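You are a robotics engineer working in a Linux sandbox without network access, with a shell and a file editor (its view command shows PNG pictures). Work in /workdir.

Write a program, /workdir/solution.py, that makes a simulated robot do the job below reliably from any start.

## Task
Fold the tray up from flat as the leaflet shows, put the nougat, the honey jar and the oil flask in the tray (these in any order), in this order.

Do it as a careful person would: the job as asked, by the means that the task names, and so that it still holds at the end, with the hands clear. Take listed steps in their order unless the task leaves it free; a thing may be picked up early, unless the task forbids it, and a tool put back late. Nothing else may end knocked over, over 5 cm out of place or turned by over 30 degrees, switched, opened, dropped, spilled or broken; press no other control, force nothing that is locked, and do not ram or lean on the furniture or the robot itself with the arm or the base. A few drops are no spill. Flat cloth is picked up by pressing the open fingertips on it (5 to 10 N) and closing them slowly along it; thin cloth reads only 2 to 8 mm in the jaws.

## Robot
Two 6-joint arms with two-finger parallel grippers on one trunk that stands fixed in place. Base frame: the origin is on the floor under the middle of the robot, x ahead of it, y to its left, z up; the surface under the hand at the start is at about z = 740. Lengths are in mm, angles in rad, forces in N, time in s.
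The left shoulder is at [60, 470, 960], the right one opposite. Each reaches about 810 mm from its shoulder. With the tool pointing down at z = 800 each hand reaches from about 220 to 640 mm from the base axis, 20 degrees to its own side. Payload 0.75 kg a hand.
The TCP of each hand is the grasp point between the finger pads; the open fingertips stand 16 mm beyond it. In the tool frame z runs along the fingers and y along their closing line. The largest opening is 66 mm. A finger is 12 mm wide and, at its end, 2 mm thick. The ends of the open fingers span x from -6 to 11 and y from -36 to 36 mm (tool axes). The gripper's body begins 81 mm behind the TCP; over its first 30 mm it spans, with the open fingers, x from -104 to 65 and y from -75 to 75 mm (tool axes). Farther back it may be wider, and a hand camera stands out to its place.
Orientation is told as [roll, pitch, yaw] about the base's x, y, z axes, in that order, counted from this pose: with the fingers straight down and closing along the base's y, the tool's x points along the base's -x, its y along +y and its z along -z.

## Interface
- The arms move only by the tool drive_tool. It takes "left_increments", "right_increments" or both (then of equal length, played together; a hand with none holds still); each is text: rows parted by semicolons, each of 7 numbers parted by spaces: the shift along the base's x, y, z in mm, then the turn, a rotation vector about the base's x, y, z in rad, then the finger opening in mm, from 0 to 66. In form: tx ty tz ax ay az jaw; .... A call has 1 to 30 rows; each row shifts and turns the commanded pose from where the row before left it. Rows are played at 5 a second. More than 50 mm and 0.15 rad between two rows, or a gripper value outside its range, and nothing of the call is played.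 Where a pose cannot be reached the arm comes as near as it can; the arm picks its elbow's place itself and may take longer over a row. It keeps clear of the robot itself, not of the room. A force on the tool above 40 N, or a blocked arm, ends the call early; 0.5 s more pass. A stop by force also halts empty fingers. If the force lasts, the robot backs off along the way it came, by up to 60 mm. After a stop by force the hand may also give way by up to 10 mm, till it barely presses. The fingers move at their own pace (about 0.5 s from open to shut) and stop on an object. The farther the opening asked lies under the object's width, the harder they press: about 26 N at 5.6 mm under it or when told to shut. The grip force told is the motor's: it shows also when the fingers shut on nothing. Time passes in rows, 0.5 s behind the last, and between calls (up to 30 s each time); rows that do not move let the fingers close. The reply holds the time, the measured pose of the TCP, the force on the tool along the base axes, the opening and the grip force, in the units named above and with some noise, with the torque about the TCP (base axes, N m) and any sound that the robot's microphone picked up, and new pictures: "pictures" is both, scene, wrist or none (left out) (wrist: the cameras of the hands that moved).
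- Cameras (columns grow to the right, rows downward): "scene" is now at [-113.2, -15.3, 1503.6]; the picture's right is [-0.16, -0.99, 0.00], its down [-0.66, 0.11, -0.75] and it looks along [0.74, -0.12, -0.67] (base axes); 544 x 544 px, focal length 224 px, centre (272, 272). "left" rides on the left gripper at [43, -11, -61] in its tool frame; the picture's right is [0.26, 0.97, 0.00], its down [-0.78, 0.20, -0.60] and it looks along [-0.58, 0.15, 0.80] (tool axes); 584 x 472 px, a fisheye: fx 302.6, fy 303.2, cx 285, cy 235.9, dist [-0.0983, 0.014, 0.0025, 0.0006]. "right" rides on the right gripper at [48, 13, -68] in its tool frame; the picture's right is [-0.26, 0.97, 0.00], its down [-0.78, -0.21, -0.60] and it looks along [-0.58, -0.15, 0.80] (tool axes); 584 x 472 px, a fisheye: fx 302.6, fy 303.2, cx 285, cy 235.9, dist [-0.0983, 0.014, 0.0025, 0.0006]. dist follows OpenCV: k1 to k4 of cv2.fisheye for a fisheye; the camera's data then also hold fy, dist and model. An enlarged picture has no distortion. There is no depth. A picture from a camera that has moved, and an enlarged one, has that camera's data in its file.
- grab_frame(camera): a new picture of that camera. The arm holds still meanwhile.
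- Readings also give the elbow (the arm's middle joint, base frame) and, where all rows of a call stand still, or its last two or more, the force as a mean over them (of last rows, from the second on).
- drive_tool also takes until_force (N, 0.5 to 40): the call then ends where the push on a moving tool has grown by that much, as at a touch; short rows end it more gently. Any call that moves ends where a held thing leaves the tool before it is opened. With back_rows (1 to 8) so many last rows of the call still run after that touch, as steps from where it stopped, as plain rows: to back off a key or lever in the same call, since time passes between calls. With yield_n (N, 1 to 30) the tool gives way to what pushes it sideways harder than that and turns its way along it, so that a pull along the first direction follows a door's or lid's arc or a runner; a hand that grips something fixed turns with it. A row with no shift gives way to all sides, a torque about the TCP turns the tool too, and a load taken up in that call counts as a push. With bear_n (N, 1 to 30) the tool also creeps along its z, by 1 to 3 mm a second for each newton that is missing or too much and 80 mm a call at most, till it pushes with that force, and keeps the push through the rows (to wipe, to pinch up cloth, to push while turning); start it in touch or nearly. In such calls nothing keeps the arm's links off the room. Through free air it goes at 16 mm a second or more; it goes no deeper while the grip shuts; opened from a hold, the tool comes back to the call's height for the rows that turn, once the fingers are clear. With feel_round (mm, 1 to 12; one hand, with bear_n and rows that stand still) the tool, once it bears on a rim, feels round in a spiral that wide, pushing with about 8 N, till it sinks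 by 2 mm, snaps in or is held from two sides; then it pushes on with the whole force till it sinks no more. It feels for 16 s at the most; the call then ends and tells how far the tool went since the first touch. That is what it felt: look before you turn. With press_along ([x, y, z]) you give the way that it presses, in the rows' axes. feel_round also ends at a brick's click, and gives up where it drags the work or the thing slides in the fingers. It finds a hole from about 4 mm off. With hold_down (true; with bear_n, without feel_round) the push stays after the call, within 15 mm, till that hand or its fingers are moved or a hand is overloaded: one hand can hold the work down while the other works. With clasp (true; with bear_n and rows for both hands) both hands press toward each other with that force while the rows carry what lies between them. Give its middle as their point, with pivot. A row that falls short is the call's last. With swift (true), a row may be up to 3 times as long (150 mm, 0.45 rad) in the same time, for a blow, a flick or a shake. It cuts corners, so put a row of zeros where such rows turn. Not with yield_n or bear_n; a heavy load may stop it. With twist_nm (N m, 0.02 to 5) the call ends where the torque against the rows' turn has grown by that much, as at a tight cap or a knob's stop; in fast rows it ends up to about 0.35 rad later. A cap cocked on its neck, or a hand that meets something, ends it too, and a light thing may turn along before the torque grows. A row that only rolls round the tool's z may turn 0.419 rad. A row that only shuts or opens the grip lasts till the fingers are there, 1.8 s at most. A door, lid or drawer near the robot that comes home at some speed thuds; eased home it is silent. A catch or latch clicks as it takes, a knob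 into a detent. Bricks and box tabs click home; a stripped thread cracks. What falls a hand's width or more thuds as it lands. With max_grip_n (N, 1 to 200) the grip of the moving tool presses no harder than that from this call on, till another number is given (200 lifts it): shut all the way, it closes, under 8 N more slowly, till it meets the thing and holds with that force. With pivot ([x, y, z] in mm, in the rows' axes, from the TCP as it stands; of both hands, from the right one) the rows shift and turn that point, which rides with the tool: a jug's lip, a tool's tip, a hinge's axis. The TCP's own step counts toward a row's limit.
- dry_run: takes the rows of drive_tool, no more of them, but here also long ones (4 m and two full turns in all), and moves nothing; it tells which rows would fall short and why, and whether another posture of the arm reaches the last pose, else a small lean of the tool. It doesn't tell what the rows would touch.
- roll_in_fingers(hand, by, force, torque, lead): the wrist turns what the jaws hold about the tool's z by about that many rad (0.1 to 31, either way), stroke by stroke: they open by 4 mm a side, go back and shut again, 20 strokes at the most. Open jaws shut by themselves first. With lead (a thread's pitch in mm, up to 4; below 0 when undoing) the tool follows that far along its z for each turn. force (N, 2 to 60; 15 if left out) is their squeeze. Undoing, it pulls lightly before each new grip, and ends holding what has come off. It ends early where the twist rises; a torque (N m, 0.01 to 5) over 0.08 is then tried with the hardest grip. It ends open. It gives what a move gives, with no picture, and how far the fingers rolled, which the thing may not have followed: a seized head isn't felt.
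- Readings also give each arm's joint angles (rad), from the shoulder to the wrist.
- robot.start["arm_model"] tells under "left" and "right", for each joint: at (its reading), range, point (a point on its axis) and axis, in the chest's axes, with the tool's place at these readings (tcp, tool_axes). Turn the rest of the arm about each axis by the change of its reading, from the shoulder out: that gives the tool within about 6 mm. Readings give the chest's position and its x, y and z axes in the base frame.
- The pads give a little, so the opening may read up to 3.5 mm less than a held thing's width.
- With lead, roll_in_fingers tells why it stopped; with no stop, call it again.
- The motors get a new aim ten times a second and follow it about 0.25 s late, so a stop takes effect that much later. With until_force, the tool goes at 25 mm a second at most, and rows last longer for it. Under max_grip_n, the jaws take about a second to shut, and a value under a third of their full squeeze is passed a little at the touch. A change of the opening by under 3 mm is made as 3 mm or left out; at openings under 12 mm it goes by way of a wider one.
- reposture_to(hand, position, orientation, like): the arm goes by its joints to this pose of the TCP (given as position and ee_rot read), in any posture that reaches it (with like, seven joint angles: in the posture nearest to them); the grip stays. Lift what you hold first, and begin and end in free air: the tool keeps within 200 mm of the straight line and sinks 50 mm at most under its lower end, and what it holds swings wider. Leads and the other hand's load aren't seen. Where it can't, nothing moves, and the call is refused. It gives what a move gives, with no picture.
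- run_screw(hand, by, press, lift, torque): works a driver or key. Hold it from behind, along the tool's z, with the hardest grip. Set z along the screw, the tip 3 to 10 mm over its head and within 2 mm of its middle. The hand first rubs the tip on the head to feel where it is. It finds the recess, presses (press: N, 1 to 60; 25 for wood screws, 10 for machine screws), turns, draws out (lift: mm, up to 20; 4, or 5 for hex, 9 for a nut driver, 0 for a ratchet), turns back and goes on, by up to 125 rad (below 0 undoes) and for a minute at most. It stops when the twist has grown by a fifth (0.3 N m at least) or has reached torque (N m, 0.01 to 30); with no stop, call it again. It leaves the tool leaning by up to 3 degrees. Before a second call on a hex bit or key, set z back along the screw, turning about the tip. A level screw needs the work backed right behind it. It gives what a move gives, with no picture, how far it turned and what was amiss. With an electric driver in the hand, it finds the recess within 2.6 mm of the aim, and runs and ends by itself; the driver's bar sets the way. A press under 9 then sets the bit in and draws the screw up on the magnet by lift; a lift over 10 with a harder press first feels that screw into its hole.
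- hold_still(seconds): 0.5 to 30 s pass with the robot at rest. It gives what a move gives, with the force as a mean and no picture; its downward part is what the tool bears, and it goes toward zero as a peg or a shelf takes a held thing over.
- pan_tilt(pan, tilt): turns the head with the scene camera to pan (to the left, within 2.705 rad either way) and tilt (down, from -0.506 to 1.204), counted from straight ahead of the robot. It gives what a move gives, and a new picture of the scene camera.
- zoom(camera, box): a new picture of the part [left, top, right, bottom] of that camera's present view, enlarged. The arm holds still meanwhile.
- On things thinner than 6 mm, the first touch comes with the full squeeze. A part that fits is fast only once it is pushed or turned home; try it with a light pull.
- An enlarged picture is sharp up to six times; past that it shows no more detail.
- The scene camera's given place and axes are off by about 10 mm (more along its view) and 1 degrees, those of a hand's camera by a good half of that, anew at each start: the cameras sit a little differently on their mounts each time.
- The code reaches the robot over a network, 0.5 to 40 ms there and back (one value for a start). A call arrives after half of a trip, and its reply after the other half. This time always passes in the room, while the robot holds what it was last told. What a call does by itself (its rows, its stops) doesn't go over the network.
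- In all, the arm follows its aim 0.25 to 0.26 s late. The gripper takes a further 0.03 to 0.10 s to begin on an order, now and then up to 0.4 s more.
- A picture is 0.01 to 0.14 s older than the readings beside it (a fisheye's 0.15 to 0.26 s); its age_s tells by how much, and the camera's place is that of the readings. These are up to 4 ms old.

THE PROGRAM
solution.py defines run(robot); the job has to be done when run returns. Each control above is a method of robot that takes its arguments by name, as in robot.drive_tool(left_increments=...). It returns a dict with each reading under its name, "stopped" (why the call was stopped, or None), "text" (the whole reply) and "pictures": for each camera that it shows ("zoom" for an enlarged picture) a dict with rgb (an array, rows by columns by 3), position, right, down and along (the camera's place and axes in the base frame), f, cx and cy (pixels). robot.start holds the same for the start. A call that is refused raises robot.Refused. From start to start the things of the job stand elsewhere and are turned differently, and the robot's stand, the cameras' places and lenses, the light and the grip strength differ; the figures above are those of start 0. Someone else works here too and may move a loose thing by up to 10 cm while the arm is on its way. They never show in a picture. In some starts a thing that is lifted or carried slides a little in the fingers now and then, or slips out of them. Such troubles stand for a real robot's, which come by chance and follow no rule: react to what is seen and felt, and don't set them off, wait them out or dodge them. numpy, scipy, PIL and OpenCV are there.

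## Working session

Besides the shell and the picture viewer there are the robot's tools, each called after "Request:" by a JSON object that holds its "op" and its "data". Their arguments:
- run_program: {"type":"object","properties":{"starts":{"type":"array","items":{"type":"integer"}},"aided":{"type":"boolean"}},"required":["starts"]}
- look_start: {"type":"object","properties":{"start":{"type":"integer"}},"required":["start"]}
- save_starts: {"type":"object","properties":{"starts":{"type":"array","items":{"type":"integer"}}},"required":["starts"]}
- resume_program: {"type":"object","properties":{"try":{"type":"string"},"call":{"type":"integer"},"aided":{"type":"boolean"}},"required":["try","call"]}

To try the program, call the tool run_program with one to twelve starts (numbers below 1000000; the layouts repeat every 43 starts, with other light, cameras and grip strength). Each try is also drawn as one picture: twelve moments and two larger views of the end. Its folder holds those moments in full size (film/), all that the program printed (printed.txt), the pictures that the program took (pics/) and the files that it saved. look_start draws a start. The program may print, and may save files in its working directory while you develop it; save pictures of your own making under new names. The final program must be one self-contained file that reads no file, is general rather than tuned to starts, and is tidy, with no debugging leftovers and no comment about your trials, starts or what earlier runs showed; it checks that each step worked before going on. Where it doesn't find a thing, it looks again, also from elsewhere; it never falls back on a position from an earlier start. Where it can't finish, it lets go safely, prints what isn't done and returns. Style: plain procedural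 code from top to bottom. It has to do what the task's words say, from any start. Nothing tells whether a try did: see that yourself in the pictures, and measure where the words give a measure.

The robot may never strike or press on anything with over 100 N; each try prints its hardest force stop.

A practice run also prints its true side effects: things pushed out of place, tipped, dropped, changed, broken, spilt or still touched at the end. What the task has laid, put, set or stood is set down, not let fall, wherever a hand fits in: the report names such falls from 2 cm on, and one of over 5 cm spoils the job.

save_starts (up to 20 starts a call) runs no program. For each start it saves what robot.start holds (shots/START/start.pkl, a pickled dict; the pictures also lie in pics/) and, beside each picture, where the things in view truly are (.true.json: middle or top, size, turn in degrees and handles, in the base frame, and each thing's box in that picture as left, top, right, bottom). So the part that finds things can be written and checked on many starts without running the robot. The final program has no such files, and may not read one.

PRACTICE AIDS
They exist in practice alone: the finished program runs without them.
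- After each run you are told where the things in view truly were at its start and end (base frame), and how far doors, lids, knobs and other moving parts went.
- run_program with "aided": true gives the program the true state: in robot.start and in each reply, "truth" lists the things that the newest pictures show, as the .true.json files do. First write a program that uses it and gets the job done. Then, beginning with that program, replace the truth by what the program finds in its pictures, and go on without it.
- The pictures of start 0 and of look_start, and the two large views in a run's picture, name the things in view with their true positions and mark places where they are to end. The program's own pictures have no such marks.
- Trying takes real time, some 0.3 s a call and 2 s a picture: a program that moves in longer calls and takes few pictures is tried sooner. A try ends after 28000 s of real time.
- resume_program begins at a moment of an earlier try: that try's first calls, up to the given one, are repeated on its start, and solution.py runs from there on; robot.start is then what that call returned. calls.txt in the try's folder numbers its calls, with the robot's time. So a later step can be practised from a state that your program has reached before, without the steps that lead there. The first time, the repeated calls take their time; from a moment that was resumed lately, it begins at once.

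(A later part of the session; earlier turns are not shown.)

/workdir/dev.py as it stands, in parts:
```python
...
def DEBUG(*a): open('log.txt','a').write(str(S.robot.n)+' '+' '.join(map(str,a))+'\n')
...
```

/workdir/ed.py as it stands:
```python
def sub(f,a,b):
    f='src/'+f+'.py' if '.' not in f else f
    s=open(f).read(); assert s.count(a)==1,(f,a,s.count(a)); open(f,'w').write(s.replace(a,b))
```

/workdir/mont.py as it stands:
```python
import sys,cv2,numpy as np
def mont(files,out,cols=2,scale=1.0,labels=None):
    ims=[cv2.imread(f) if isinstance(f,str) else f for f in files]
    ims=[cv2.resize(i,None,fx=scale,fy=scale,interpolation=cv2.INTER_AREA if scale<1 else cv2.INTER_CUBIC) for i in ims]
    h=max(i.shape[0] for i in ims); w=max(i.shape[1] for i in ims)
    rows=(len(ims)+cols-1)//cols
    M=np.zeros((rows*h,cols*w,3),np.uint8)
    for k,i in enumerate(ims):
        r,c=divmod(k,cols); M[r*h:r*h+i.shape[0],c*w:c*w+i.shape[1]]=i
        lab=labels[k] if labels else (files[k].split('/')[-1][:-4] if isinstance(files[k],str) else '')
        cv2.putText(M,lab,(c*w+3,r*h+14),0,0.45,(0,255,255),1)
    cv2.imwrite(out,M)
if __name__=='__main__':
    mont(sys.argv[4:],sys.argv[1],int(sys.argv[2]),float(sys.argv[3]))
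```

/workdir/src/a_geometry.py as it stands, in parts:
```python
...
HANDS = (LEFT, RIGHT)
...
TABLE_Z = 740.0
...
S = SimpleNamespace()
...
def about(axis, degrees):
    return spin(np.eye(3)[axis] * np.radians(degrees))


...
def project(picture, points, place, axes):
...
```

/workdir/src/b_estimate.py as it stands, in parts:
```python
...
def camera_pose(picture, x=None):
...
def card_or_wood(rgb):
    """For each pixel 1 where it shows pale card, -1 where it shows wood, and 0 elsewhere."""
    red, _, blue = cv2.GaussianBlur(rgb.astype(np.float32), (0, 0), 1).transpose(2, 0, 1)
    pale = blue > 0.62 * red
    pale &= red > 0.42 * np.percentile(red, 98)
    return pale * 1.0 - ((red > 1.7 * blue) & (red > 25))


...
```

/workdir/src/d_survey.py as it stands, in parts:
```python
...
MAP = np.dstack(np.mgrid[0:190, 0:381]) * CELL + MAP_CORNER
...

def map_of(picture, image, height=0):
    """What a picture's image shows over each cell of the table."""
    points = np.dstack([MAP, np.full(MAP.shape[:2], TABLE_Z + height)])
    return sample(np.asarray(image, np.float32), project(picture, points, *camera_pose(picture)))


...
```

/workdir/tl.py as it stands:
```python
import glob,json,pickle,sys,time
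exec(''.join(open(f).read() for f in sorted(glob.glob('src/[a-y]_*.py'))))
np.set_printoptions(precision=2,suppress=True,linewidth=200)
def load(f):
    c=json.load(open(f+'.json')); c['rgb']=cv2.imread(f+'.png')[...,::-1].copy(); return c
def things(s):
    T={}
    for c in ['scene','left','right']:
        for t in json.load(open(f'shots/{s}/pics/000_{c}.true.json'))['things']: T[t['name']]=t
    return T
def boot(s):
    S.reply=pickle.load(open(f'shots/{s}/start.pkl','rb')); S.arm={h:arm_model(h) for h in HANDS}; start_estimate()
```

Request:
{"op": "run_program", "data": {"starts": [3,4,8,11,16,17], "aided": true}}

```text
start 3: the program ran to its end; ended at 58 s after 42 calls; force stops 0; side effects: none; picture: runs/060_start3/film.png
truly, at the start (base frame, mm): tray middle [253.0, -65.0, 741.0], turned 77.0 degrees; nougat middle [493.0, 203.0, 756.0], turned -52.0 degrees; tray inside top [249.0, -64.0, 743.0], turned 77.0 degrees; honey jar middle [410.0, 292.0, 772.0], turned -95.0 degrees; oil flask middle [276.0, -322.0, 803.0], turned 158.0 degrees; tray left front ear middle [310.0, -227.0, 741.0], turned to 0.0 degrees (shut 90.0, open 0.0); tray right inner wall middle [298.0, 134.0, 741.0], turned to 0.0 degrees (shut 90.0, open 0.0); tray right wall top middle [292.0, 105.0, 741.0], turned to 0.0 degrees (shut 90.0, open 0.0); tray right outer wall middle [285.0, 76.0, 741.0], turned to 0.0 degrees (shut 90.0, open 0.0); tray right front ear middle [374.0, 55.0, 741.0], turned to 0.0 degrees (shut 90.0, open 0.0); tray front wall middle [343.0, -86.0, 741.0], turned to 0.0 degrees (shut 90.0, open 0.0); tray left outer wall middle [220.0, -207.0, 741.0], turned to 0.0 degrees (shut 90.0, open 0.0); tray right back ear middle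 [195.0, 96.0, 741.0], turned to 0.0 degrees (shut 90.0, open 0.0); tray left wall top middle [214.0, -236.0, 741.0], turned to 0.0 degrees (shut 90.0, open 0.0); tray left inner wall middle [207.0, -264.0, 741.0], turned to 0.0 degrees (shut 90.0, open 0.0); tray back wall middle [162.0, -45.0, 741.0], turned to 0.0 degrees (shut 90.0, open 0.0)
truly, at the end (base frame, mm): tray middle [253.0, -65.0, 741.0], turned 77.0 degrees; nougat middle [443.0, 134.0, 756.0], turned -53.0 degrees; tray inside top [249.0, -64.0, 743.0], turned 77.0 degrees; honey jar middle [410.0, 292.0, 772.0], turned -95.0 degrees; oil flask middle [276.0, -322.0, 803.0], turned 158.0 degrees; tray left front ear middle [310.0, -227.0, 741.0], turned to 0.0 degrees (shut 90.0, open 0.0); tray right inner wall middle [298.0, 134.0, 741.0], turned to 0.0 degrees (shut 90.0, open 0.0); tray left outer wall middle [220.0, -207.0, 741.0], turned to 0.0 degrees (shut 90.0, open 0.0); tray left wall top middle [214.0, -236.0, 741.0], turned to 0.0 degrees (shut 90.0, open 0.0); tray left inner wall middle [207.0, -264.0, 741.0], turned to 0.0 degrees (shut 90.0, open 0.0); tray right wall top middle [292.0, 105.0, 741.0], turned to 0.0 degrees (shut 90.0, open 0.0); tray front wall middle [343.0, -86.0, 741.0], turned to 0.0 degrees (shut 90.0, open 0.0); tray right outer wall middle [285.0, 76.0, 741.0], turned to 0.0 degrees (shut 90.0, open 0.0)
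truly, parts that move: tray left front ear turns from 90 (shut) to 0 (open) degrees: 0 at the start, 0 to 0 on the way, 0 at the end; tray right inner wall turns from 90 (shut) to 0 (open) degrees: 0 at the start, 0 to 0 on the way, 0 at the end; tray right wall top turns from 90 (shut) to 0 (open) degrees: 0 at the start, 0 to 0 on the way, 0 at the end; tray right outer wall turns from 90 (shut) to 0 (open) degrees: 0 at the start, 0 to 0 on the way, 0 at the end; tray right front ear turns from 90 (shut) to 0 (open) degrees: 0 at the start, 0 to 0 on the way, 0 at the end; tray front wall turns from 90 (shut) to 0 (open) degrees: 0 at the start, 0 to 0 on the way, 0 at the end; tray left outer wall turns from 90 (shut) to 0 (open) degrees: 0 at the start, 0 to 0 on the way, 0 at the end; tray right back ear turns from 90 (shut) to 0 (open) degrees: 0 at the start, 0 to 0 on the way, 0 at the end
blank [ 2.6 -6.1 -0. ] mounts [ 2.8  2.8 -0.9] cal [ 4.8 -0.4 -0.6] 
CHECKPOINT cal 30

start 4: the program ran to its end; ended at 61 s after 42 calls; force stops 0; side effects: none; picture: runs/060_start4/film.png
truly, at the start (base frame, mm): tray middle [423.0, -60.0, 741.0], turned 125.0 degrees; nougat middle [453.0, 253.0, 756.0], turned -143.0 degrees; tray inside top [420.0, -63.0, 743.0], turned 125.0 degrees; honey jar middle [347.0, 298.0, 772.0], turned 119.0 degrees; oil flask middle [359.0, -361.0, 803.0], turned 106.0 degrees; tray right front ear middle [416.0, 111.0, 741.0], turned to 0.0 degrees (shut 90.0, open 0.0); tray right inner wall middle [306.0, 107.0, 741.0], turned to 0.0 degrees (shut 90.0, open 0.0); tray right wall top middle [323.0, 83.0, 741.0], turned to 0.0 degrees (shut 90.0, open 0.0); tray right outer wall middle [340.0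, 59.0, 741.0], turned to 0.0 degrees (shut 90.0, open 0.0); tray right back ear middle [265.0, 6.0, 741.0], turned to 0.0 degrees (shut 90.0, open 0.0); tray back wall middle [347.0, -114.0, 741.0], turned to 0.0 degrees (shut 90.0, open 0.0); tray front wall middle [499.0, -7.0, 741.0], turned to 0.0 degrees (shut 90.0, open 0.0); tray left back ear middle [431.0, -231.0, 741.0], turned to 0.0 degrees (shut 90.0, open 0.0); tray left outer wall middle [506.0, -179.0, 741.0], turned to 0.0 degrees (shut 90.0, open 0.0); tray left wall top middle [523.0, -204.0, 741.0], turned to 0.0 degrees (shut 90.0, open 0.0); tray left inner wall middle [540.0, -228.0, 741.0], turned to 0.0 degrees (shut 90.0, open 0.0)
truly, at the end (base frame, mm): tray middle [423.0, -60.0, 741.0], turned 125.0 degrees; nougat middle [453.0, 253.0, 756.0], turned -143.0 degrees; tray inside top [420.0, -63.0, 743.0], turned 125.0 degrees; honey jar middle [347.0, 298.0, 772.0], turned 119.0 degrees; oil flask middle [359.0, -361.0, 803.0], turned 106.0 degrees; tray left back ear middle [431.0, -231.0, 741.0], turned to 0.0 degrees (shut 90.0, open 0.0); tray back wall middle [347.0, -114.0, 741.0], turned to 0.0 degrees (shut 90.0, open 0.0); tray right inner wall middle [306.0, 107.0, 741.0], turned to 0.0 degrees (shut 90.0, open 0.0); tray right front ear middle [416.0, 111.0, 741.0], turned to 0.0 degrees (shut 90.0, open 0.0); tray right wall top middle [323.0, 83.0, 741.0], turned to 0.0 degrees (shut 90.0, open 0.0); tray left outer wall middle [506.0, -179.0, 741.0], turned to 0.0 degrees (shut 90.0, open 0.0); tray right outer wall middle [340.0, 59.0, 741.0], turned to 0.0 degrees (shut 90.0, open 0.0)
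truly, parts that move: tray right front ear turns from 90 (shut) to 0 (open) degrees: 0 at the start, 0 to 0 on the way, 0 at the end; tray right inner wall turns from 90 (shut) to 0 (open) degrees: 0 at the start, 0 to 0 on the way, 0 at the end; tray right wall top turns from 90 (shut) to 0 (open) degrees: 0 at the start, 0 to 0 on the way, 0 at the end; tray right outer wall turns from 90 (shut) to 0 (open) degrees: 0 at the start, 0 to 0 on the way, 0 at the end; tray right back ear turns from 90 (shut) to 0 (open) degrees: 0 at the start, 0 to 0 on the way, 0 at the end; tray back wall turns from 90 (shut) to 0 (open) degrees: 0 at the start, 0 to 0 on the way, 0 at the end; tray front wall turns from 90 (shut) to 0 (open) degrees: 0 at the start, 0 to 0 on the way, 0 at the end; tray left back ear turns from 90 (shut) to 0 (open) degrees: 0 at the start, 0 to 0 on the way, 0 at the end
blank [-24.3  18.2   0.5] mounts [-3.8  5.7  0.2] cal [-2.8  5.   0.3] 
CHECKPOINT cal 30

start 8: the program ran to its end; ended at 60 s after 42 calls; force stops 0; side effects: none; picture: runs/060_start8/film.png
truly, at the start (base frame, mm): tray middle [268.0, -16.0, 741.0], turned -74.0 degrees; nougat middle [506.0, 125.0, 756.0], turned -8.0 degrees; tray inside top [272.0, -15.0, 743.0], turned -74.0 degrees; honey jar middle [306.0, 212.0, 772.0], turned -16.0 degrees; oil flask middle [503.0, -152.0, 803.0], turned 27.0 degrees; tray right outer wall middle [307.0, -156.0, 741.0], turned to 0.0 degrees (shut 90.0, open 0.0); tray right wall top middle [316.0, -184.0, 741.0], turned to 0.0 degrees (shut 90.0, open 0.0); tray right inner wall middle [324.0, -213.0, 741.0], turned to 0.0 degrees (shut 90.0, open 0.0); tray right back ear middle [396.0, -130.0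, 741.0], turned to 0.0 degrees (shut 90.0, open 0.0); tray right front ear middle [219.0, -180.0, 741.0], turned to 0.0 degrees (shut 90.0, open 0.0); tray left back ear middle [317.0, 148.0, 741.0], turned to 0.0 degrees (shut 90.0, open 0.0); tray back wall middle [358.0, 9.0, 741.0], turned to 0.0 degrees (shut 90.0, open 0.0); tray front wall middle [178.0, -41.0, 741.0], turned to 0.0 degrees (shut 90.0, open 0.0); tray left wall top middle [221.0, 152.0, 741.0], turned to 0.0 degrees (shut 90.0, open 0.0); tray left inner wall middle [213.0, 180.0, 741.0], turned to 0.0 degrees (shut 90.0, open 0.0); tray left outer wall middle [229.0, 123.0, 741.0], turned to 0.0 degrees (shut 90.0, open 0.0)
truly, at the end (base frame, mm): tray middle [268.0, -16.0, 741.0], turned -74.0 degrees; nougat middle [506.0, 125.0, 756.0], turned -8.0 degrees; tray inside top [272.0, -15.0, 743.0], turned -74.0 degrees; honey jar middle [306.0, 212.0, 772.0], turned -16.0 degrees; oil flask middle [503.0, -152.0, 803.0], turned 27.0 degrees; tray right inner wall middle [324.0, -213.0, 741.0], turned to 0.0 degrees (shut 90.0, open 0.0); tray left back ear middle [317.0, 148.0, 741.0], turned to 0.0 degrees (shut 90.0, open 0.0); tray right wall top middle [316.0, -184.0, 741.0], turned to 0.0 degrees (shut 90.0, open 0.0); tray right outer wall middle [307.0, -156.0, 741.0], turned to 0.0 degrees (shut 90.0, open 0.0); tray left inner wall middle [213.0, 180.0, 741.0], turned to 0.0 degrees (shut 90.0, open 0.0); tray left wall top middle [221.0, 152.0, 741.0], turned to 0.0 degrees (shut 90.0, open 0.0); tray right back ear middle [396.0, -130.0, 741.0], turned to 0.0 degrees (shut 90.0, open 0.0); tray right front ear middle [219.0, -180.0, 741.0], turned to 0.0 degrees (shut 90.0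, open 0.0); tray left outer wall middle [229.0, 123.0, 741.0], turned to 0.0 degrees (shut 90.0, open 0.0)
truly, parts that move: tray right outer wall turns from 90 (shut) to 0 (open) degrees: 0 at the start, 0 to 0 on the way, 0 at the end; tray right wall top turns from 90 (shut) to 0 (open) degrees: 0 at the start, 0 to 0 on the way, 0 at the end; tray right inner wall turns from 90 (shut) to 0 (open) degrees: 0 at the start, 0 to 0 on the way, 0 at the end; tray right back ear turns from 90 (shut) to 0 (open) degrees: 0 at the start, 0 to 0 on the way, 0 at the end; tray right front ear turns from 90 (shut) to 0 (open) degrees: 0 at the start, 0 to 0 on the way, 0 at the end; tray left back ear turns from 90 (shut) to 0 (open) degrees: 0 at the start, 0 to 0 on the way, 0 at the end; tray back wall turns from 90 (shut) to 0 (open) degrees: 0 at the start, 0 to 0 on the way, 0 at the end; tray front wall turns from 90 (shut) to 0 (open) degrees: 0 at the start, 0 to 0 on the way, 0 at the end
blank [-6.8 10.2 -0.1] mounts [-2.3  2.7 -0.1] cal [-0.9  2.2  0.2] 
CHECKPOINT cal 30

start 11: the program ran to its end; ended at 58 s after 42 calls; force stops 0; side effects: none; picture: runs/060_start11/film.png
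truly, at the start (base frame, mm): tray middle [507.0, 13.0, 741.0], turned 80.0 degrees; nougat middle [339.0, 291.0, 756.0], turned 76.0 degrees; tray inside top [503.0, 14.0, 743.0], turned 80.0 degrees; honey jar middle [396.0, 194.0, 772.0], turned -87.0 degrees; oil flask middle [294.0, -365.0, 803.0], turned -28.0 degrees; tray left back ear middle [392.0, -113.0, 741.0], turned to 0.0 degrees (shut 90.0, open 0.0); tray left wall top middle [477.0, -159.0, 741.0], turned to 0.0 degrees (shut 90.0, open 0.0); tray left outer wall middle [482.0, -129.0, 741.0], turned to 0.0 degrees (shut 90.0, open 0.0); tray left inner wall middle [472.0, -188.0, 741.0], turned to 0.0 degrees (shut 90.0, open 0.0); tray back wall middle [416.0, 30.0, 741.0], turned to 0.0 degrees (shut 90.0, open 0.0); tray left front ear middle [573.0, -145.0, 741.0], turned to 0.0 degrees (shut 90.0, open 0.0); tray front wall middle [599.0, -3.0, 741.0], turned to 0.0 degrees (shut 90.0, open 0.0); tray right back ear middle [442.0, 172.0, 741.0], turned to 0.0 degrees (shut 90.0, open 0.0); tray right outer wall middle [533.0, 156.0, 741.0], turned to 0.0 degrees (shut 90.0, open 0.0); tray right wall top middle [538.0, 186.0, 741.0], turned to 0.0 degrees (shut 90.0, open 0.0); tray right front ear middle [623.0, 140.0, 741.0], turned to 0.0 degrees (shut 90.0, open 0.0)
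truly, at the end (base frame, mm): tray middle [507.0, 13.0, 741.0], turned 80.0 degrees; nougat middle [339.0, 291.0, 756.0], turned 76.0 degrees; tray inside top [503.0, 14.0, 743.0], turned 80.0 degrees; honey jar middle [396.0, 194.0, 772.0], turned -87.0 degrees; oil flask middle [294.0, -365.0, 803.0], turned -28.0 degrees; tray right back ear middle [442.0, 172.0, 741.0], turned to 0.0 degrees (shut 90.0, open 0.0); tray left back ear middle [392.0, -113.0, 741.0], turned to 0.0 degrees (shut 90.0, open 0.0); tray left inner wall middle [472.0, -188.0, 741.0], turned to 0.0 degrees (shut 90.0, open 0.0); tray left wall top middle [477.0, -159.0, 741.0], turned to 0.0 degrees (shut 90.0, open 0.0); tray left outer wall middle [482.0, -129.0, 741.0], turned to 0.0 degrees (shut 90.0, open 0.0)
truly, parts that move: tray left back ear turns from 90 (shut) to 0 (open) degrees: 0 at the start, 0 to 0 on the way, 0 at the end; tray left wall top turns from 90 (shut) to 0 (open) degrees: 0 at the start, 0 to 0 on the way, 0 at the end; tray left outer wall turns from 90 (shut) to 0 (open) degrees: 0 at the start, 0 to 0 on the way, 0 at the end; tray left inner wall turns from 90 (shut) to 0 (open) degrees: 0 at the start, 0 to 0 on the way, 0 at the end; tray back wall turns from 90 (shut) to 0 (open) degrees: 0 at the start, 0 to 0 on the way, 0 at the end; tray left front ear turns from 90 (shut) to 0 (open) degrees: 0 at the start, 0 to 0 on the way, 0 at the end; tray front wall turns from 90 (shut) to 0 (open) degrees: 0 at the start, 0 to 0 on the way, 0 at the end; tray right back ear turns from 90 (shut) to 0 (open) degrees: 0 at the start, 0 to 0 on the way, 0 at the end
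blank [ 11.5 -11.7  -0.6] mounts [-4.  -1.9 -0.4] cal [-3.8 -1.3 -0.2] 
CHECKPOINT cal 30

start 16: the program ran to its end; ended at 62 s after 42 calls; force stops 0; side effects: none; picture: runs/060_start16/film.png
truly, at the start (base frame, mm): tray middle [358.0, 61.0, 741.0], turned -55.0 degrees; nougat middle [484.0, 404.0, 756.0], turned 76.0 degrees; tray inside top [362.0, 64.0, 743.0], turned -55.0 degrees; honey jar middle [408.0, 332.0, 772.0], turned -174.0 degrees; oil flask middle [557.0, -170.0, 803.0], turned -139.0 degrees; tray left back ear middle [350.0, 232.0, 741.0], turned to 0.0 degrees (shut 90.0, open 0.0); tray left inner wall middle [240.0, 228.0, 741.0], turned to 0.0 degrees (shut 90.0, open 0.0); tray left wall top middle [257.0, 204.0, 741.0], turned to 0.0 degrees (shut 90.0, open 0.0); tray left outer wall middle [275.0, 180.0, 741.0], turned to 0.0 degrees (shut 90.0, open 0.0); tray front wall middle [282.0, 8.0, 741.0], turned to 0.0 degrees (shut 90.0, open 0.0); tray back wall middle [434.0, 115.0, 741.0], turned to 0.0 degrees (shut 90.0, open 0.0); tray right front ear middle [367.0, -110.0, 741.0], turned to 0.0 degrees (shut 90.0, open 0.0); tray left front ear middle [200.0, 126.0, 741.0], turned to 0.0 degrees (shut 90.0, open 0.0); tray right outer wall middle [442.0, -57.0, 741.0], turned to 0.0 degrees (shut 90.0, open 0.0); tray right wall top middle [459.0, -81.0, 741.0], turned to 0.0 degrees (shut 90.0, open 0.0); tray right inner wall middle [476.0, -105.0, 741.0], turned to 0.0 degrees (shut 90.0, open 0.0)
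truly, at the end (base frame, mm): tray middle [358.0, 61.0, 741.0], turned -55.0 degrees; nougat middle [389.0, 416.0, 756.0], turned 74.0 degrees; tray inside top [362.0, 64.0, 743.0], turned -55.0 degrees; honey jar middle [408.0, 332.0, 772.0], turned -174.0 degrees; oil flask middle [557.0, -170.0, 803.0], turned -139.0 degrees; tray left back ear middle [350.0, 232.0, 741.0], turned to 0.0 degrees (shut 90.0, open 0.0); tray left outer wall middle [275.0, 180.0, 741.0], turned to 0.0 degrees (shut 90.0, open 0.0); tray left wall top middle [257.0, 204.0, 741.0], turned to 0.0 degrees (shut 90.0, open 0.0); tray left inner wall middle [240.0, 228.0, 741.0], turned to 0.0 degrees (shut 90.0, open 0.0); tray right front ear middle [367.0, -110.0, 741.0], turned to 0.0 degrees (shut 90.0, open 0.0); tray back wall middle [434.0, 115.0, 741.0], turned to 0.0 degrees (shut 90.0, open 0.0); tray left front ear middle [200.0, 126.0, 741.0], turned to 0.0 degrees (shut 90.0, open 0.0)
truly, parts that move: tray left back ear turns from 90 (shut) to 0 (open) degrees: 0 at the start, 0 to 0 on the way, 0 at the end; tray left inner wall turns from 90 (shut) to 0 (open) degrees: 0 at the start, 0 to 0 on the way, 0 at the end; tray left wall top turns from 90 (shut) to 0 (open) degrees: 0 at the start, 0 to 0 on the way, 0 at the end; tray left outer wall turns from 90 (shut) to 0 (open) degrees: 0 at the start, 0 to 0 on the way, 0 at the end; tray front wall turns from 90 (shut) to 0 (open) degrees: 0 at the start, 0 to 0 on the way, 0 at the end; tray back wall turns from 90 (shut) to 0 (open) degrees: 0 at the start, 0 to 0 on the way, 0 at the end; tray right front ear turns from 90 (shut) to 0 (open) degrees: 0 at the start, 0 to 0 on the way, 0 at the end; tray left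 front ear turns from 90 (shut) to 0 (open) degrees: 0 at the start, 0 to 0 on the way, 0 at the end
blank [  2.7 -12.7   0.6] mounts [ 1.4 -0.6  0.1] cal [1.4 0.4 0.1] 
CHECKPOINT cal 30

start 17: the program ran to its end; ended at 60 s after 42 calls; force stops 0; side effects: none; picture: runs/060_start17/film.png
truly, at the start (base frame, mm): tray middle [493.0, -35.0, 741.0], turned -81.0 degrees; nougat middle [569.0, 284.0, 756.0], turned 102.0 degrees; tray inside top [497.0, -34.0, 743.0], turned -81.0 degrees; honey jar middle [395.0, 232.0, 772.0], turned -172.0 degrees; oil flask middle [534.0, -334.0, 803.0], turned -11.0 degrees; tray left front ear middle [379.0, 93.0, 741.0], turned to 0.0 degrees (shut 90.0, open 0.0); tray left wall top middle [464.0, 138.0, 741.0], turned to 0.0 degrees (shut 90.0, open 0.0); tray left inner wall middle [460.0, 167.0, 741.0], turned to 0.0 degrees (shut 90.0, open 0.0); tray left outer wall middle [469.0, 108.0, 741.0], turned to 0.0 degrees (shut 90.0, open 0.0); tray front wall middle [401.0, -50.0, 741.0], turned to 0.0 degrees (shut 90.0, open 0.0); tray right front ear middle [425.0, -192.0, 741.0], turned to 0.0 degrees (shut 90.0, open 0.0); tray left back ear middle [560.0, 123.0, 741.0], turned to 0.0 degrees (shut 90.0, open 0.0); tray right outer wall middle [516.0, -178.0, 741.0], turned to 0.0 degrees (shut 90.0, open 0.0); tray right wall top middle [521.0, -207.0, 741.0], turned to 0.0 degrees (shut 90.0, open 0.0); tray right inner wall middle [526.0, -236.0, 741.0], turned to 0.0 degrees (shut 90.0, open 0.0); tray back wall middle [585.0, -20.0, 741.0], turned to 0.0 degrees (shut 90.0, open 0.0)
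truly, at the end (base frame, mm): tray middle [493.0, -35.0, 741.0], turned -81.0 degrees; nougat middle [569.0, 284.0, 756.0], turned 102.0 degrees; tray inside top [497.0, -34.0, 743.0], turned -81.0 degrees; honey jar middle [395.0, 232.0, 772.0], turned -172.0 degrees; oil flask middle [534.0, -334.0, 803.0], turned -11.0 degrees; tray right front ear middle [425.0, -192.0, 741.0], turned to 0.0 degrees (shut 90.0, open 0.0); tray left inner wall middle [460.0, 167.0, 741.0], turned to 0.0 degrees (shut 90.0, open 0.0); tray left front ear middle [379.0, 93.0, 741.0], turned to 0.0 degrees (shut 90.0, open 0.0); tray left wall top middle [464.0, 138.0, 741.0], turned to 0.0 degrees (shut 90.0, open 0.0)
truly, parts that move: tray left front ear turns from 90 (shut) to 0 (open) degrees: 0 at the start, 0 to 0 on the way, 0 at the end; tray left wall top turns from 90 (shut) to 0 (open) degrees: 0 at the start, 0 to 0 on the way, 0 at the end; tray left inner wall turns from 90 (shut) to 0 (open) degrees: 0 at the start, 0 to 0 on the way, 0 at the end; tray left outer wall turns from 90 (shut) to 0 (open) degrees: 0 at the start, 0 to 0 on the way, 0 at the end; tray front wall turns from 90 (shut) to 0 (open) degrees: 0 at the start, 0 to 0 on the way, 0 at the end; tray right front ear turns from 90 (shut) to 0 (open) degrees: 0 at the start, 0 to 0 on the way, 0 at the end; tray left back ear turns from 90 (shut) to 0 (open) degrees: 0 at the start, 0 to 0 on the way, 0 at the end; tray right outer wall turns from 90 (shut) to 0 (open) degrees: 0 at the start, 0 to 0 on the way, 0 at the end
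blank [-15.5  13.2   1.3] mounts [-2.5  6.4  0.5] cal [0.8 3.1 0.3] 
CHECKPOINT cal 30
```

```bash
cd /workdir && cat > t9.py <<'E'
exec(open('tl.py').read())
from mont import mont
ims=[];labs=[];sc=[]
for f in sorted(glob.glob('runs/060*/data.pkl')):
    data,S.arm,S.mount=pickle.load(open(f,'rb'))
    for tag,p,x,T in data:
        if tag=='scene': sc.append(p['rgb'][...,::-1]); continue
        S.x=x; c=project(p,T[tag]['centre'],*camera_pose(p)); im=np.pad(p['rgb'][...,::-1],((150,150),(150,150),(0,0)))
        u,v=c.astype(int)+150; im=im[v-130:v+130,u-130:u+130].copy(); cv2.circle(im,(130,130),2,(255,0,255),-1); ims.append(im); labs.append(f[9:16]+str(T[tag]['centre'][:2]))
print([s.shape for s in sc[:3]])
mont(ims,'tmp/m.png',6,1,labs); mont([s for k,s in enumerate(sc) if k%3==2],'tmp/m2.png',3,1)
E
python3 t9.py
```

```text
[(544, 544, 3), (544, 544, 3), (544, 544, 3)]
```

View /workdir/tmp/m.png

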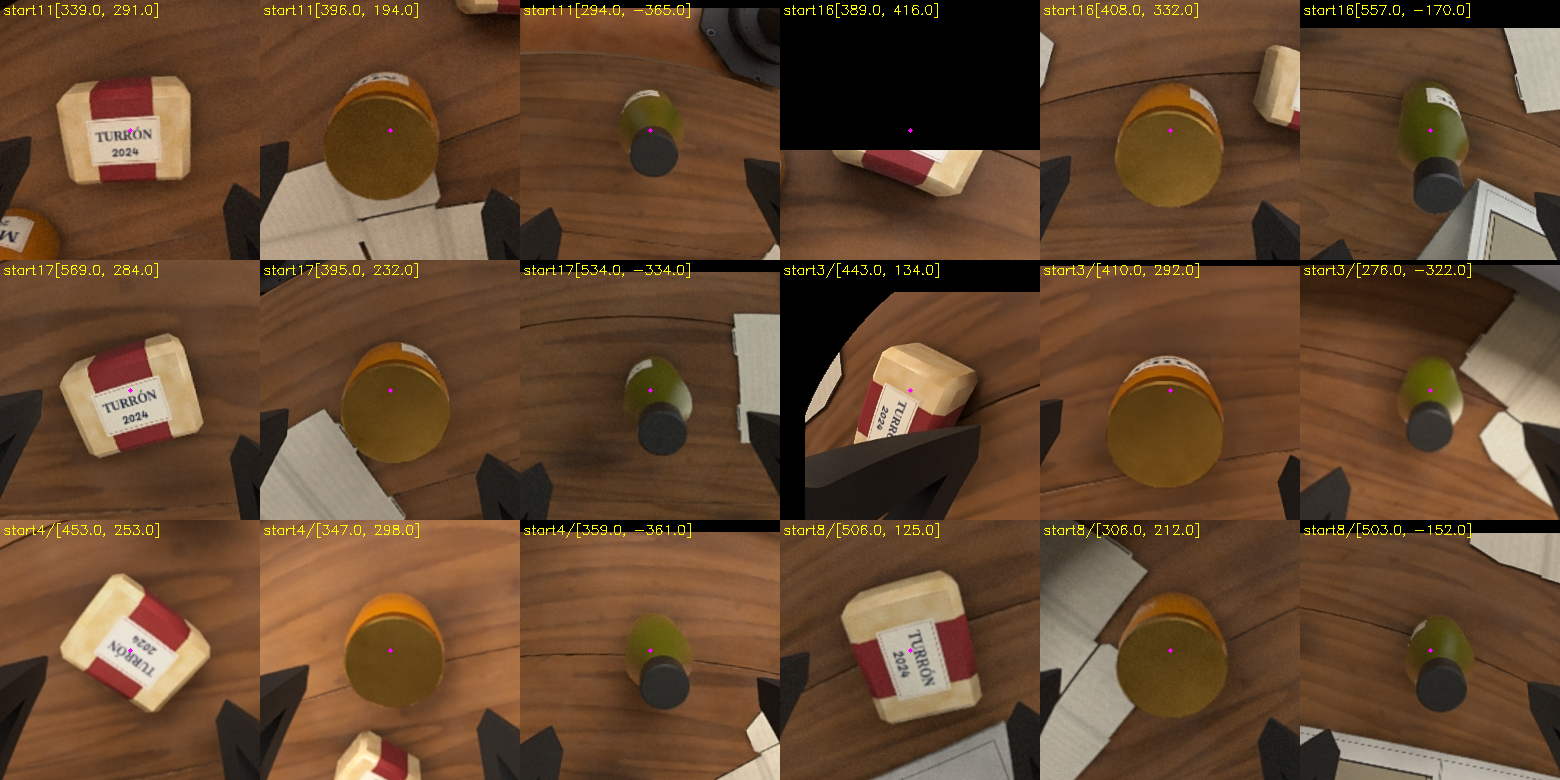

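View /workdir/tmp/m2.png

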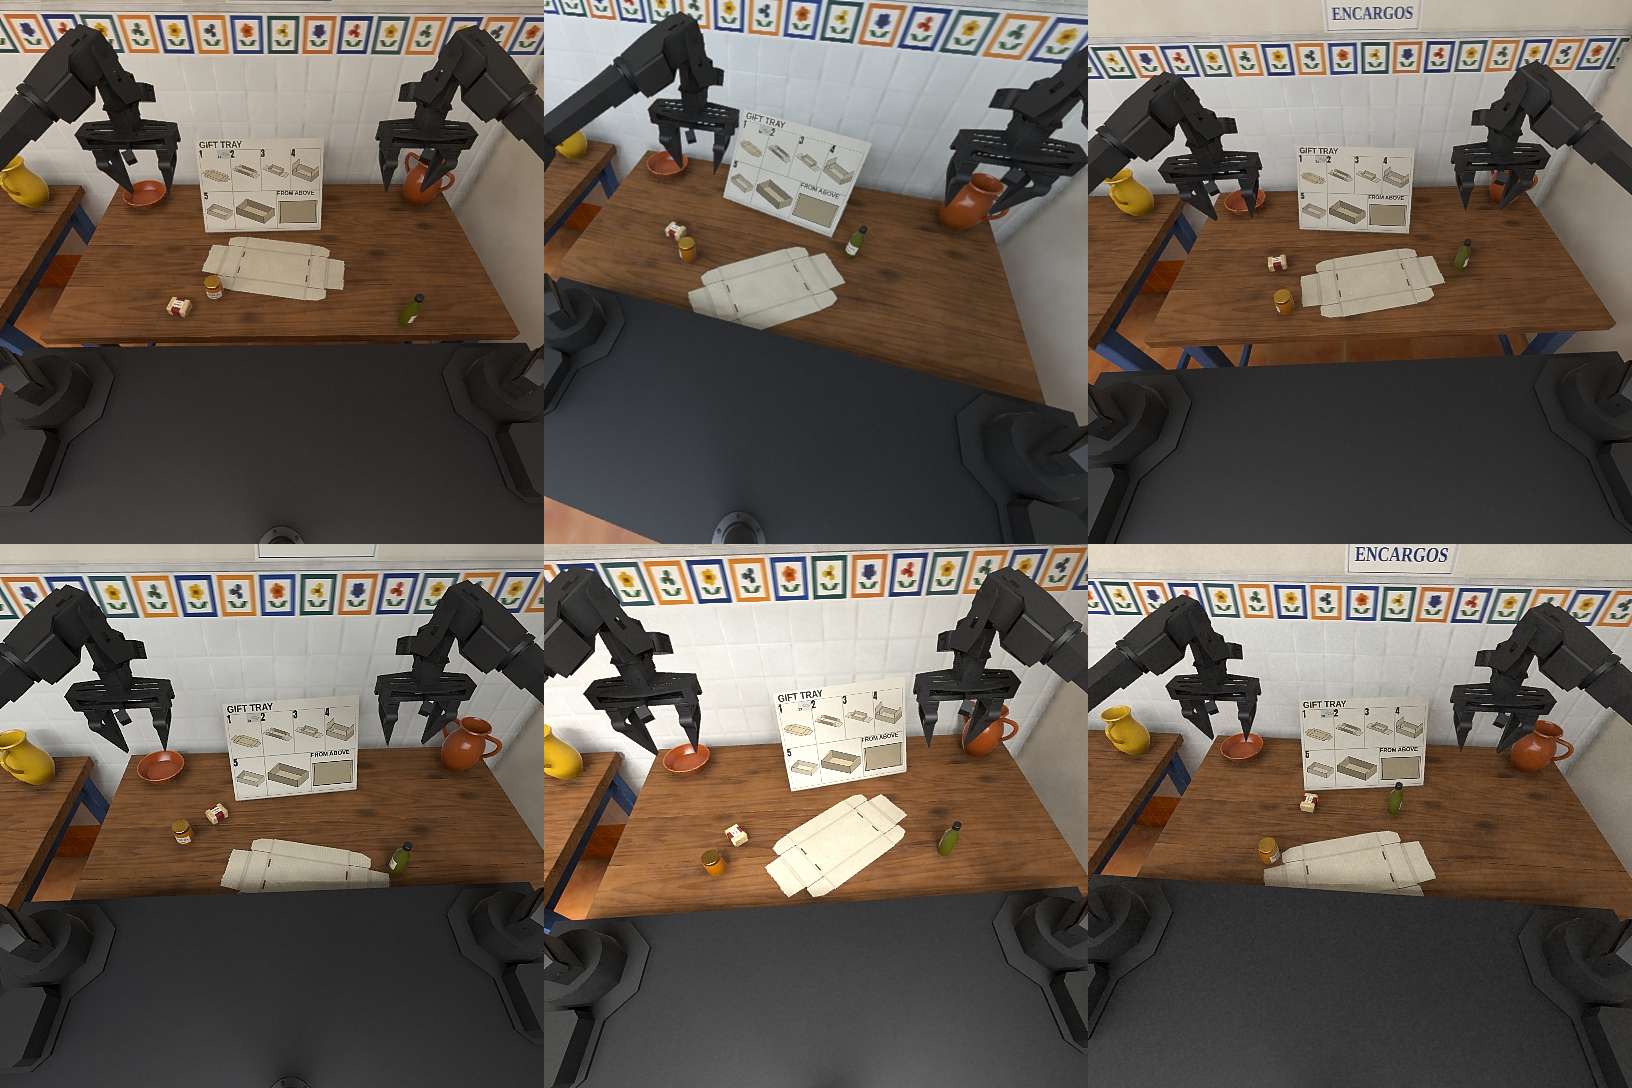

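```bash
cd /workdir && cat > t10.py <<'E'
exec(open('tl.py').read())
from mont import mont
def hues(rgb):
    c=np.log(cv2.GaussianBlur(rgb.astype(np.float32),(0,0),1)+6)
    wood=card_or_wood(rgb)<0
    h=np.dstack([c[...,1]-c[...,0],c[...,2]-c[...,1],c[...,0]]); m=np.median(h[wood],0)
    return h-m,m
ims=[]
for f in sorted(glob.glob('runs/060*/data.pkl')):
    data,S.arm,S.mount=pickle.load(open(f,'rb'))
    for k,(tag,p,x,T) in enumerate(data):
        if k==2: continue
        S.x=x; h,m=hues(p['rgb'])
        for n in ([tag] if tag!='scene' else ['oil flask'] if k==0 else ['nougat','honey jar']):
            c=project(p,T[n]['centre'],*camera_pose(p)); r=130 if tag!='scene' else 40
            u,v=c.astype(int)+200
            if n=='honey jar' and tag!='scene': print(m)
            crop=lambda a:cv2.resize(np.pad(a,((200,200),(200,200),(0,0)))[v-r:v+r,u-r:u+r],(130,130),interpolation=cv2.INTER_AREA)
            g=lambda a:np.repeat(np.clip(128+a*200,0,255).astype(np.uint8)[...,None],3,2)
            ims.append(np.vstack([crop(g(h[...,0])),crop(g(h[...,1]))]))
mont(ims,'tmp/m.png',12,1)
E
python3 t10.py
```

```text
[-0.43 -0.46  4.66]
[-0.36 -0.38  4.74]
[-0.38 -0.42  4.66]
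[-0.43 -0.48  4.73]
[-0.4  -0.46  5.08]
[-0.36 -0.42  4.59]
```

View /workdir/tmp/m.png

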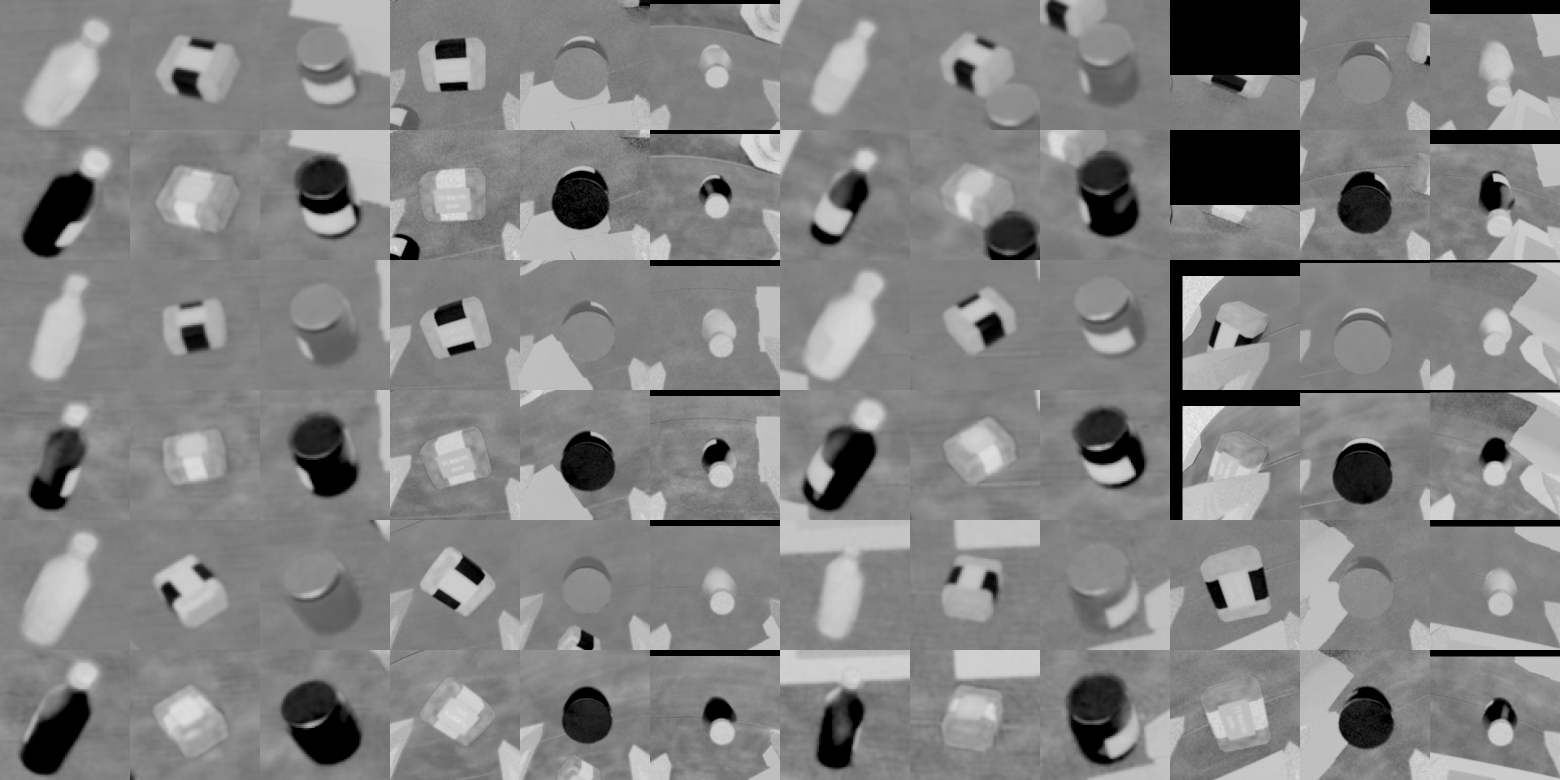

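```bash
cd /workdir && cat > src/e_items.py <<'E'


# ---------------------------------------------------------------- finding the three things

PALETTE = {"wood": (0, 0, 0), "clay": (-0.3, -0.1, 0.1), "card": (0.34, 0.3, 0.5), "cream": (0.25, 0.12, 0.55),
           "dark": (0.42, 0.45, -0.8), "gold": (0.12, -0.5, 0.1), "amber": (-0.08, -0.7, 0.1),
           "green": (0.42, -0.4, -0.45), "red": (-0.6, 0.4, 0)}


def rounds(*rings):
    """Points on level circles, each given by its radius and height."""
    return np.array([about(2, turn) @ [radius, 0, z] for radius, z in rings for turn in range(0, 360, 15)])


def oblongs(*rings):
    """The corners of level rectangles, each given by its half length, half width and height."""
    return np.array([(a * x, b * y, z) for x, y, z in rings for a in (1, -1) for b in (1, -1)], float)


NOUGAT = SimpleNamespace(
    name="nougat", height=32, radius=34, width=46, hold=9, grip=4.5, berth=195, turns=range(0, 180, 4),
    parts=((("red",), [oblongs((10.5, 5.5, 31)) + [0, y, 0] for y in (16.5, -16.5)]),
           (("cream", "card", "red"), [oblongs((25, 19, 0), (29, 18, 5), (24, 23, 5), (29, 18, 27), (24, 23, 27),
                                               (25, 19, 32))])))
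JAR = SimpleNamespace(
    name="honey jar", height=65, radius=26, width=52, hold=30, grip=25, berth=235, turns=[0],
    parts=((("gold",), [rounds((25, 65), (25, 56))]), (("gold", "amber"), [rounds((26, 2), (26, 50), (25, 65))])))
FLASK = SimpleNamespace(
    name="oil flask", height=127, radius=20, width=39, hold=58, grip=25, berth=300, turns=[0],
    parts=((("green",), [rounds((19.5, 2), (19.5, 78), (9, 104))]), (("dark",), [rounds((10, 112), (10, 127))])))
ITEMS = (NOUGAT, JAR, FLASK)


def shows(picture, colours):
    """Where a picture shows one of these colours, which are told by how they differ from the table's wood."""
    if "colours" not in picture:
        red, green, blue = np.log(cv2.GaussianBlur(picture["rgb"].astype(np.float32), (0, 0), 1) + 6).transpose(2, 0, 1)
        hues = np.dstack([green - red, blue - green, red])
        wood = card_or_wood(picture["rgb"]) < 0
        hues -= np.median(hues[wood], 0) if wood.any() else 0
        picture["colours"] = np.argmin([(((hues - hue) * [1, 1, 0.3]) ** 2).sum(2) for hue in PALETTE.values()], 0)
    return np.isin(picture["colours"], [list(PALETTE).index(colour) for colour in colours])


def match(picture, item, near, cell):
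    """The best fit of an item's coloured parts within 20 cells of a place: its score up to 1, its place and its turn."""
    lens, half, size = camera_pose(picture)[0] - [*near, TABLE_Z], int(90 / cell), 2 * int(90 / cell) + 1
    grid = near + cell * np.dstack(np.mgrid[-half - 20:half + 21, -half - 20:half + 21])
    scores = np.zeros((len(item.turns), 41, 41))
    for colours, hulls in item.parts:
        height = np.mean([hull[:, 2].mean() for hull in hulls])
        seen = map_of(picture, shows(picture, colours), height, grid)
        for score, turn in zip(scores, item.turns):
            inside = np.zeros((size, size), np.float32)
            for hull in hulls:
                rays = hull @ about(2, turn).T - lens
                cells = (lens + rays * (height - lens[2]) / np.minimum(rays[:, 2:], -1))[:, 1::-1] / cell + half
                cv2.fillConvexPoly(inside, cv2.convexHull(np.round(cells * 8).astype(np.int32)), 1, shift=3)
            ring = cv2.dilate(inside, np.ones((2 * int(5 / cell) + 1,) * 2)) - inside
            score += cv2.matchTemplate(seen, inside / (inside.sum() + 1) - ring / (ring.sum() + 1), cv2.TM_CCORR)
    scores = cv2.GaussianBlur(scores.transpose(1, 2, 0).copy(), (0, 0), 1).reshape(41, 41, -1) / len(item.parts)
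    row, column, turn = np.unravel_index(scores.argmax(), scores.shape)
    return scores.max(), near + cell * (np.array([row, column]) - 20), item.turns[turn]


def spot(picture, item, allowed):
    """Look for an item over the allowed cells of the table; notes its place and tells whether it is there."""
    colours, hulls = item.parts[0]
    blobs = cv2.GaussianBlur(map_of(picture, shows(picture, colours), hulls[0][:, 2].mean()), (0, 0), 4) * allowed
    fits = [(0, None, 0)]
    for _ in range(3):
        near = MAP.reshape(-1, 2)[blobs.argmax()]
        if blobs.max() > 0.03:
            fits.append(match(picture, item, near, 2))
        blobs[np.linalg.norm(MAP - near, axis=2) < 45] = 0
    score, at, turn = max(fits, key=lambda fit: fit[0])
    if score > 0.15 and picture["camera"] in HANDS:
        score, at, turn = match(picture, item, at, 1)
    DEBUG('spot', item.name, picture['camera'], round(score, 2), at, turn, [round(f[0], 2) for f in fits[1:]])
    if score > 0.25:
        item.at, item.turn = at, turn
    return score > 0.25
E
python3 - <<'E'
exec(open('/workdir/ed.py').read())
sub('d_survey','''def map_of(picture, image, height=0):
    """What a picture's image shows over each cell of the table."""
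    points = np.dstack([MAP, np.full(MAP.shape[:2], TABLE_Z + height)])
''','''def map_of(picture, image, height=0, cells=MAP):
    """What a picture's image shows at a height over each cell of the table."""
    points = np.dstack([cells, np.full(cells.shape[:2], TABLE_Z + height)])
''')
E
echo 'def DEBUG(*a): S.dbg=a' >> tl.py
cat > t11.py <<'E'
exec(open('tl.py').read())
ok=(MAP[...,0]>190)&(MAP[...,0]<780)&(abs(MAP[...,1])<640)
for f in sorted(glob.glob('runs/060*/data.pkl')):
    data,S.arm,S.mount=pickle.load(open(f,'rb'))
    for k,(tag,p,x,T) in enumerate(data):
        S.x=x
        for it in ITEMS:
            if not(tag==it.name or k==2): continue
            t=time.time(); r=spot(p,it,ok); c=T[it.name]
            print(f[9:16],it.name[:3],p['camera'][0],S.dbg[3],S.dbg[6],r and (it.at-c['centre'][:2]).round(0),(it.turn-c['yaw']+90)%180-90 if it is NOUGAT else '',end=' | ')
        if k==2 or k==5: print()
for s in range(32):
    boot(s); p=dict(S.reply['pictures']['scene'],camera='scene'); T=things(s); print(s,end=' ')
    for it in ITEMS:
        r=spot(p,it,ok); print(S.dbg[3],r and (it.at-T[it.name]['centre'][:2]).round(0),end=' ')
    print('|',end='\n' if s%2 else ' ')
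E
python3 t11.py | sed 's/np.float64//g'
```

```text
start11 nou s 0.42 [(0.42)] [-1.  1.] 0.0 | start11 hon s 0.55 [(0.55), (0.37), (0.38)] [-2.  0.]  | start11 oil s 0.35 [(0.33), (0.35)] [-4. -1.]  | 
start11 nou l 0.77 [(0.63), (0.67)] [-3. -1.] 0.0 | start11 hon l 0.72 [(0.67), (0.58), (0.62)] [-5. -1.]  | start11 oil r 0.45 [(0.39)] [-4. -1.]  | 
start16 nou s 0.35 [(0.35)] [2. 4.] 8.0 | start16 hon s 0.68 [(0.68), (0.67), (0.06)] [2. 0.]  | start16 oil s 0.4 [(0.4), (0.19), (0.06)] [-1.  2.]  | 
start16 nou l 0.34 [(0.3)] [7. 1.] -2.0 | start16 hon l 0.84 [(0.78), (0.63), (0.69)] [3. 0.]  | start16 oil r 0.47 [(0.4)] [1. 1.]  | 
start17 nou s 0.37 [(0.37)] [-1.  4.] 2.0 | start17 hon s 0.7 [(0.7), (0.13), (0.7)] [-1.  2.]  | start17 oil s 0.54 [(0.52), (0.54), (0.5)] [2. 4.]  | 
start17 nou l 0.77 [(0.65), (0.67)] [1. 1.] 2.0 | start17 hon l 0.82 [(0.76), (0.03), (0.56)] [2. 2.]  | start17 oil r 0.43 [(0.37)] [3. 4.]  | 
start3/ nou s 0.42 [(0.42)] [ 9. -3.] 4.0 | start3/ hon s 0.55 [(0.55), (0.15), (0.55)] [10. -2.]  | start3/ oil s 0.52 [(0.52), (0.51), (0.5)] [2. 0.]  | 
start3/ nou l 0.54 [(0.48), (0.44)] [ 7. -5.] 5.0 | start3/ hon l 0.85 [(0.79), (0.69), (0.63)] [10. -5.]  | start3/ oil r 0.48 [(0.4)] [3. 1.]  | 
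start4/ nou s 0.46 [(0.46)] [-5.  5.] 3.0 | start4/ hon s 0.69 [(0.69), (0.27), (0.27)] [-7.  4.]  | start4/ oil s 0.43 [(0.41), (0.43), (0.39)] [1. 5.]  | 
start4/ nou l 0.8 [(0.69), (0.69)] [-4.  4.] -1.0 | start4/ hon l 0.84 [(0.78), (0.71), (0.69)] [-5.  3.]  | start4/ oil r 0 [] False  | 
start8/ nou s 0.39 [(0.39)] [-2.  3.] 0.0 | start8/ hon s 0.62 [(0.62), (0.17), (0.61)] [-6.  2.]  | start8/ oil s 0.56 [(0.56), (0.54), (0.34)] [-1.  6.]  | 
start8/ nou l 0.81 [(0.68), (0.68)] [-1.  3.] 0.0 | start8/ hon l 0.83 [(0.77), (0.12), (0.69)] [-2.  2.]  | start8/ oil r 0.47 [(0.41)] [0. 5.]  | 
0 0.36 [10.  5.] 0.73 [9. 5.] 0.3 [ 6. -6.] | 1 0.44 [ 3. -6.] 0.69 [-3. -5.] 0.44 [ 8. -2.] |
2 0.31 [20. 13.] 0.73 [15. 12.] 0.33 [10.  4.] | 3 0.42 [17. -3.] 0.56 [16. -2.] 0.57 [10. -6.] |
4 0.37 [-21.  15.] 0.69 [-25.  14.] 0.48 [-7.  3.] | 5 0.29 [14.  7.] 0.66 [8. 6.] 0.58 [7. 8.] |
6 0 False 0.71 [-3. 25.] 0.37 [-3. 21.] | 7 0 False 0.65 [ 4. 23.] 0.47 [ 1. 19.] |
8 0 False 0.62 [ 6. 20.] 0.4 [15. 12.] | 9 0.37 [-11.   8.] 0.57 [-13.   8.] 0.56 [-16.  18.] |
10 0.29 [7. 5.] 0.63 [6. 8.] 0.42 [10. -2.] | 11 0.36 [31.  3.] 0.53 [32.  0.] 0.41 [20. -7.] |
12 0.37 [17. 16.] 0.74 [10. 12.] 0.38 [ 25. -10.] | 13 0 False 0.68 [-10. -10.] 0.43 [-17.  -1.] |
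14 0.36 [-7. 15.] 0.68 [-8. 10.] 0.44 [-6. 18.] | 15 0 False 0.64 [-1.  4.] 0.46 [-6.  8.] |
16 0.31 [  0. -10.] 0.68 [ -2. -14.] 0.24 False | 17 0 False 0.68 [-27.   6.] 0.48 [-14.  12.] |
18 0 False 0.7 [-4.  7.] 0.28 [ 4. 10.] | 19 0 False 0.68 [ 2. 23.] 0.47 [ 2. 18.] |
20 0.29 [ 0. 12.] 0.59 [-7. 12.] 0.39 [-10.  13.] | 21 0.38 [7. 1.] 0.69 [ 5. -5.] 0.47 [12. -6.] |
22 0.39 [ 6. 12.] 0.6 [ 6. 13.] 0.26 [-15.  17.] | 23 0.38 [-18. -17.] 0.45 [-17. -13.] 0.38 [-11.  -3.] |
24 0.29 [-8. 16.] 0.64 [-10.   9.] 0.33 [-11.  20.] | 25 0 False 0.65 [-2. 18.] 0.37 [-8. 27.] |
26 0.34 [-1. -4.] 0.35 [ 2. -5.] 0 False | 27 0.3 [-19.  -6.] 0.56 [-13.  -8.] 0.34 [-20.   5.] |
28 0 False 0.6 [-2. 17.] 0.4 [-9. 18.] | 29 0.37 [-28.   1.] 0.67 [-32.  -1.] 0.23 False |
30 0.36 [9. 2.] 0.39 [4. 2.] 0.48 [-9. -6.] | 31 0.35 [16. 15.] 0.66 [17. 18.] 0.42 [12.  4.] |
```

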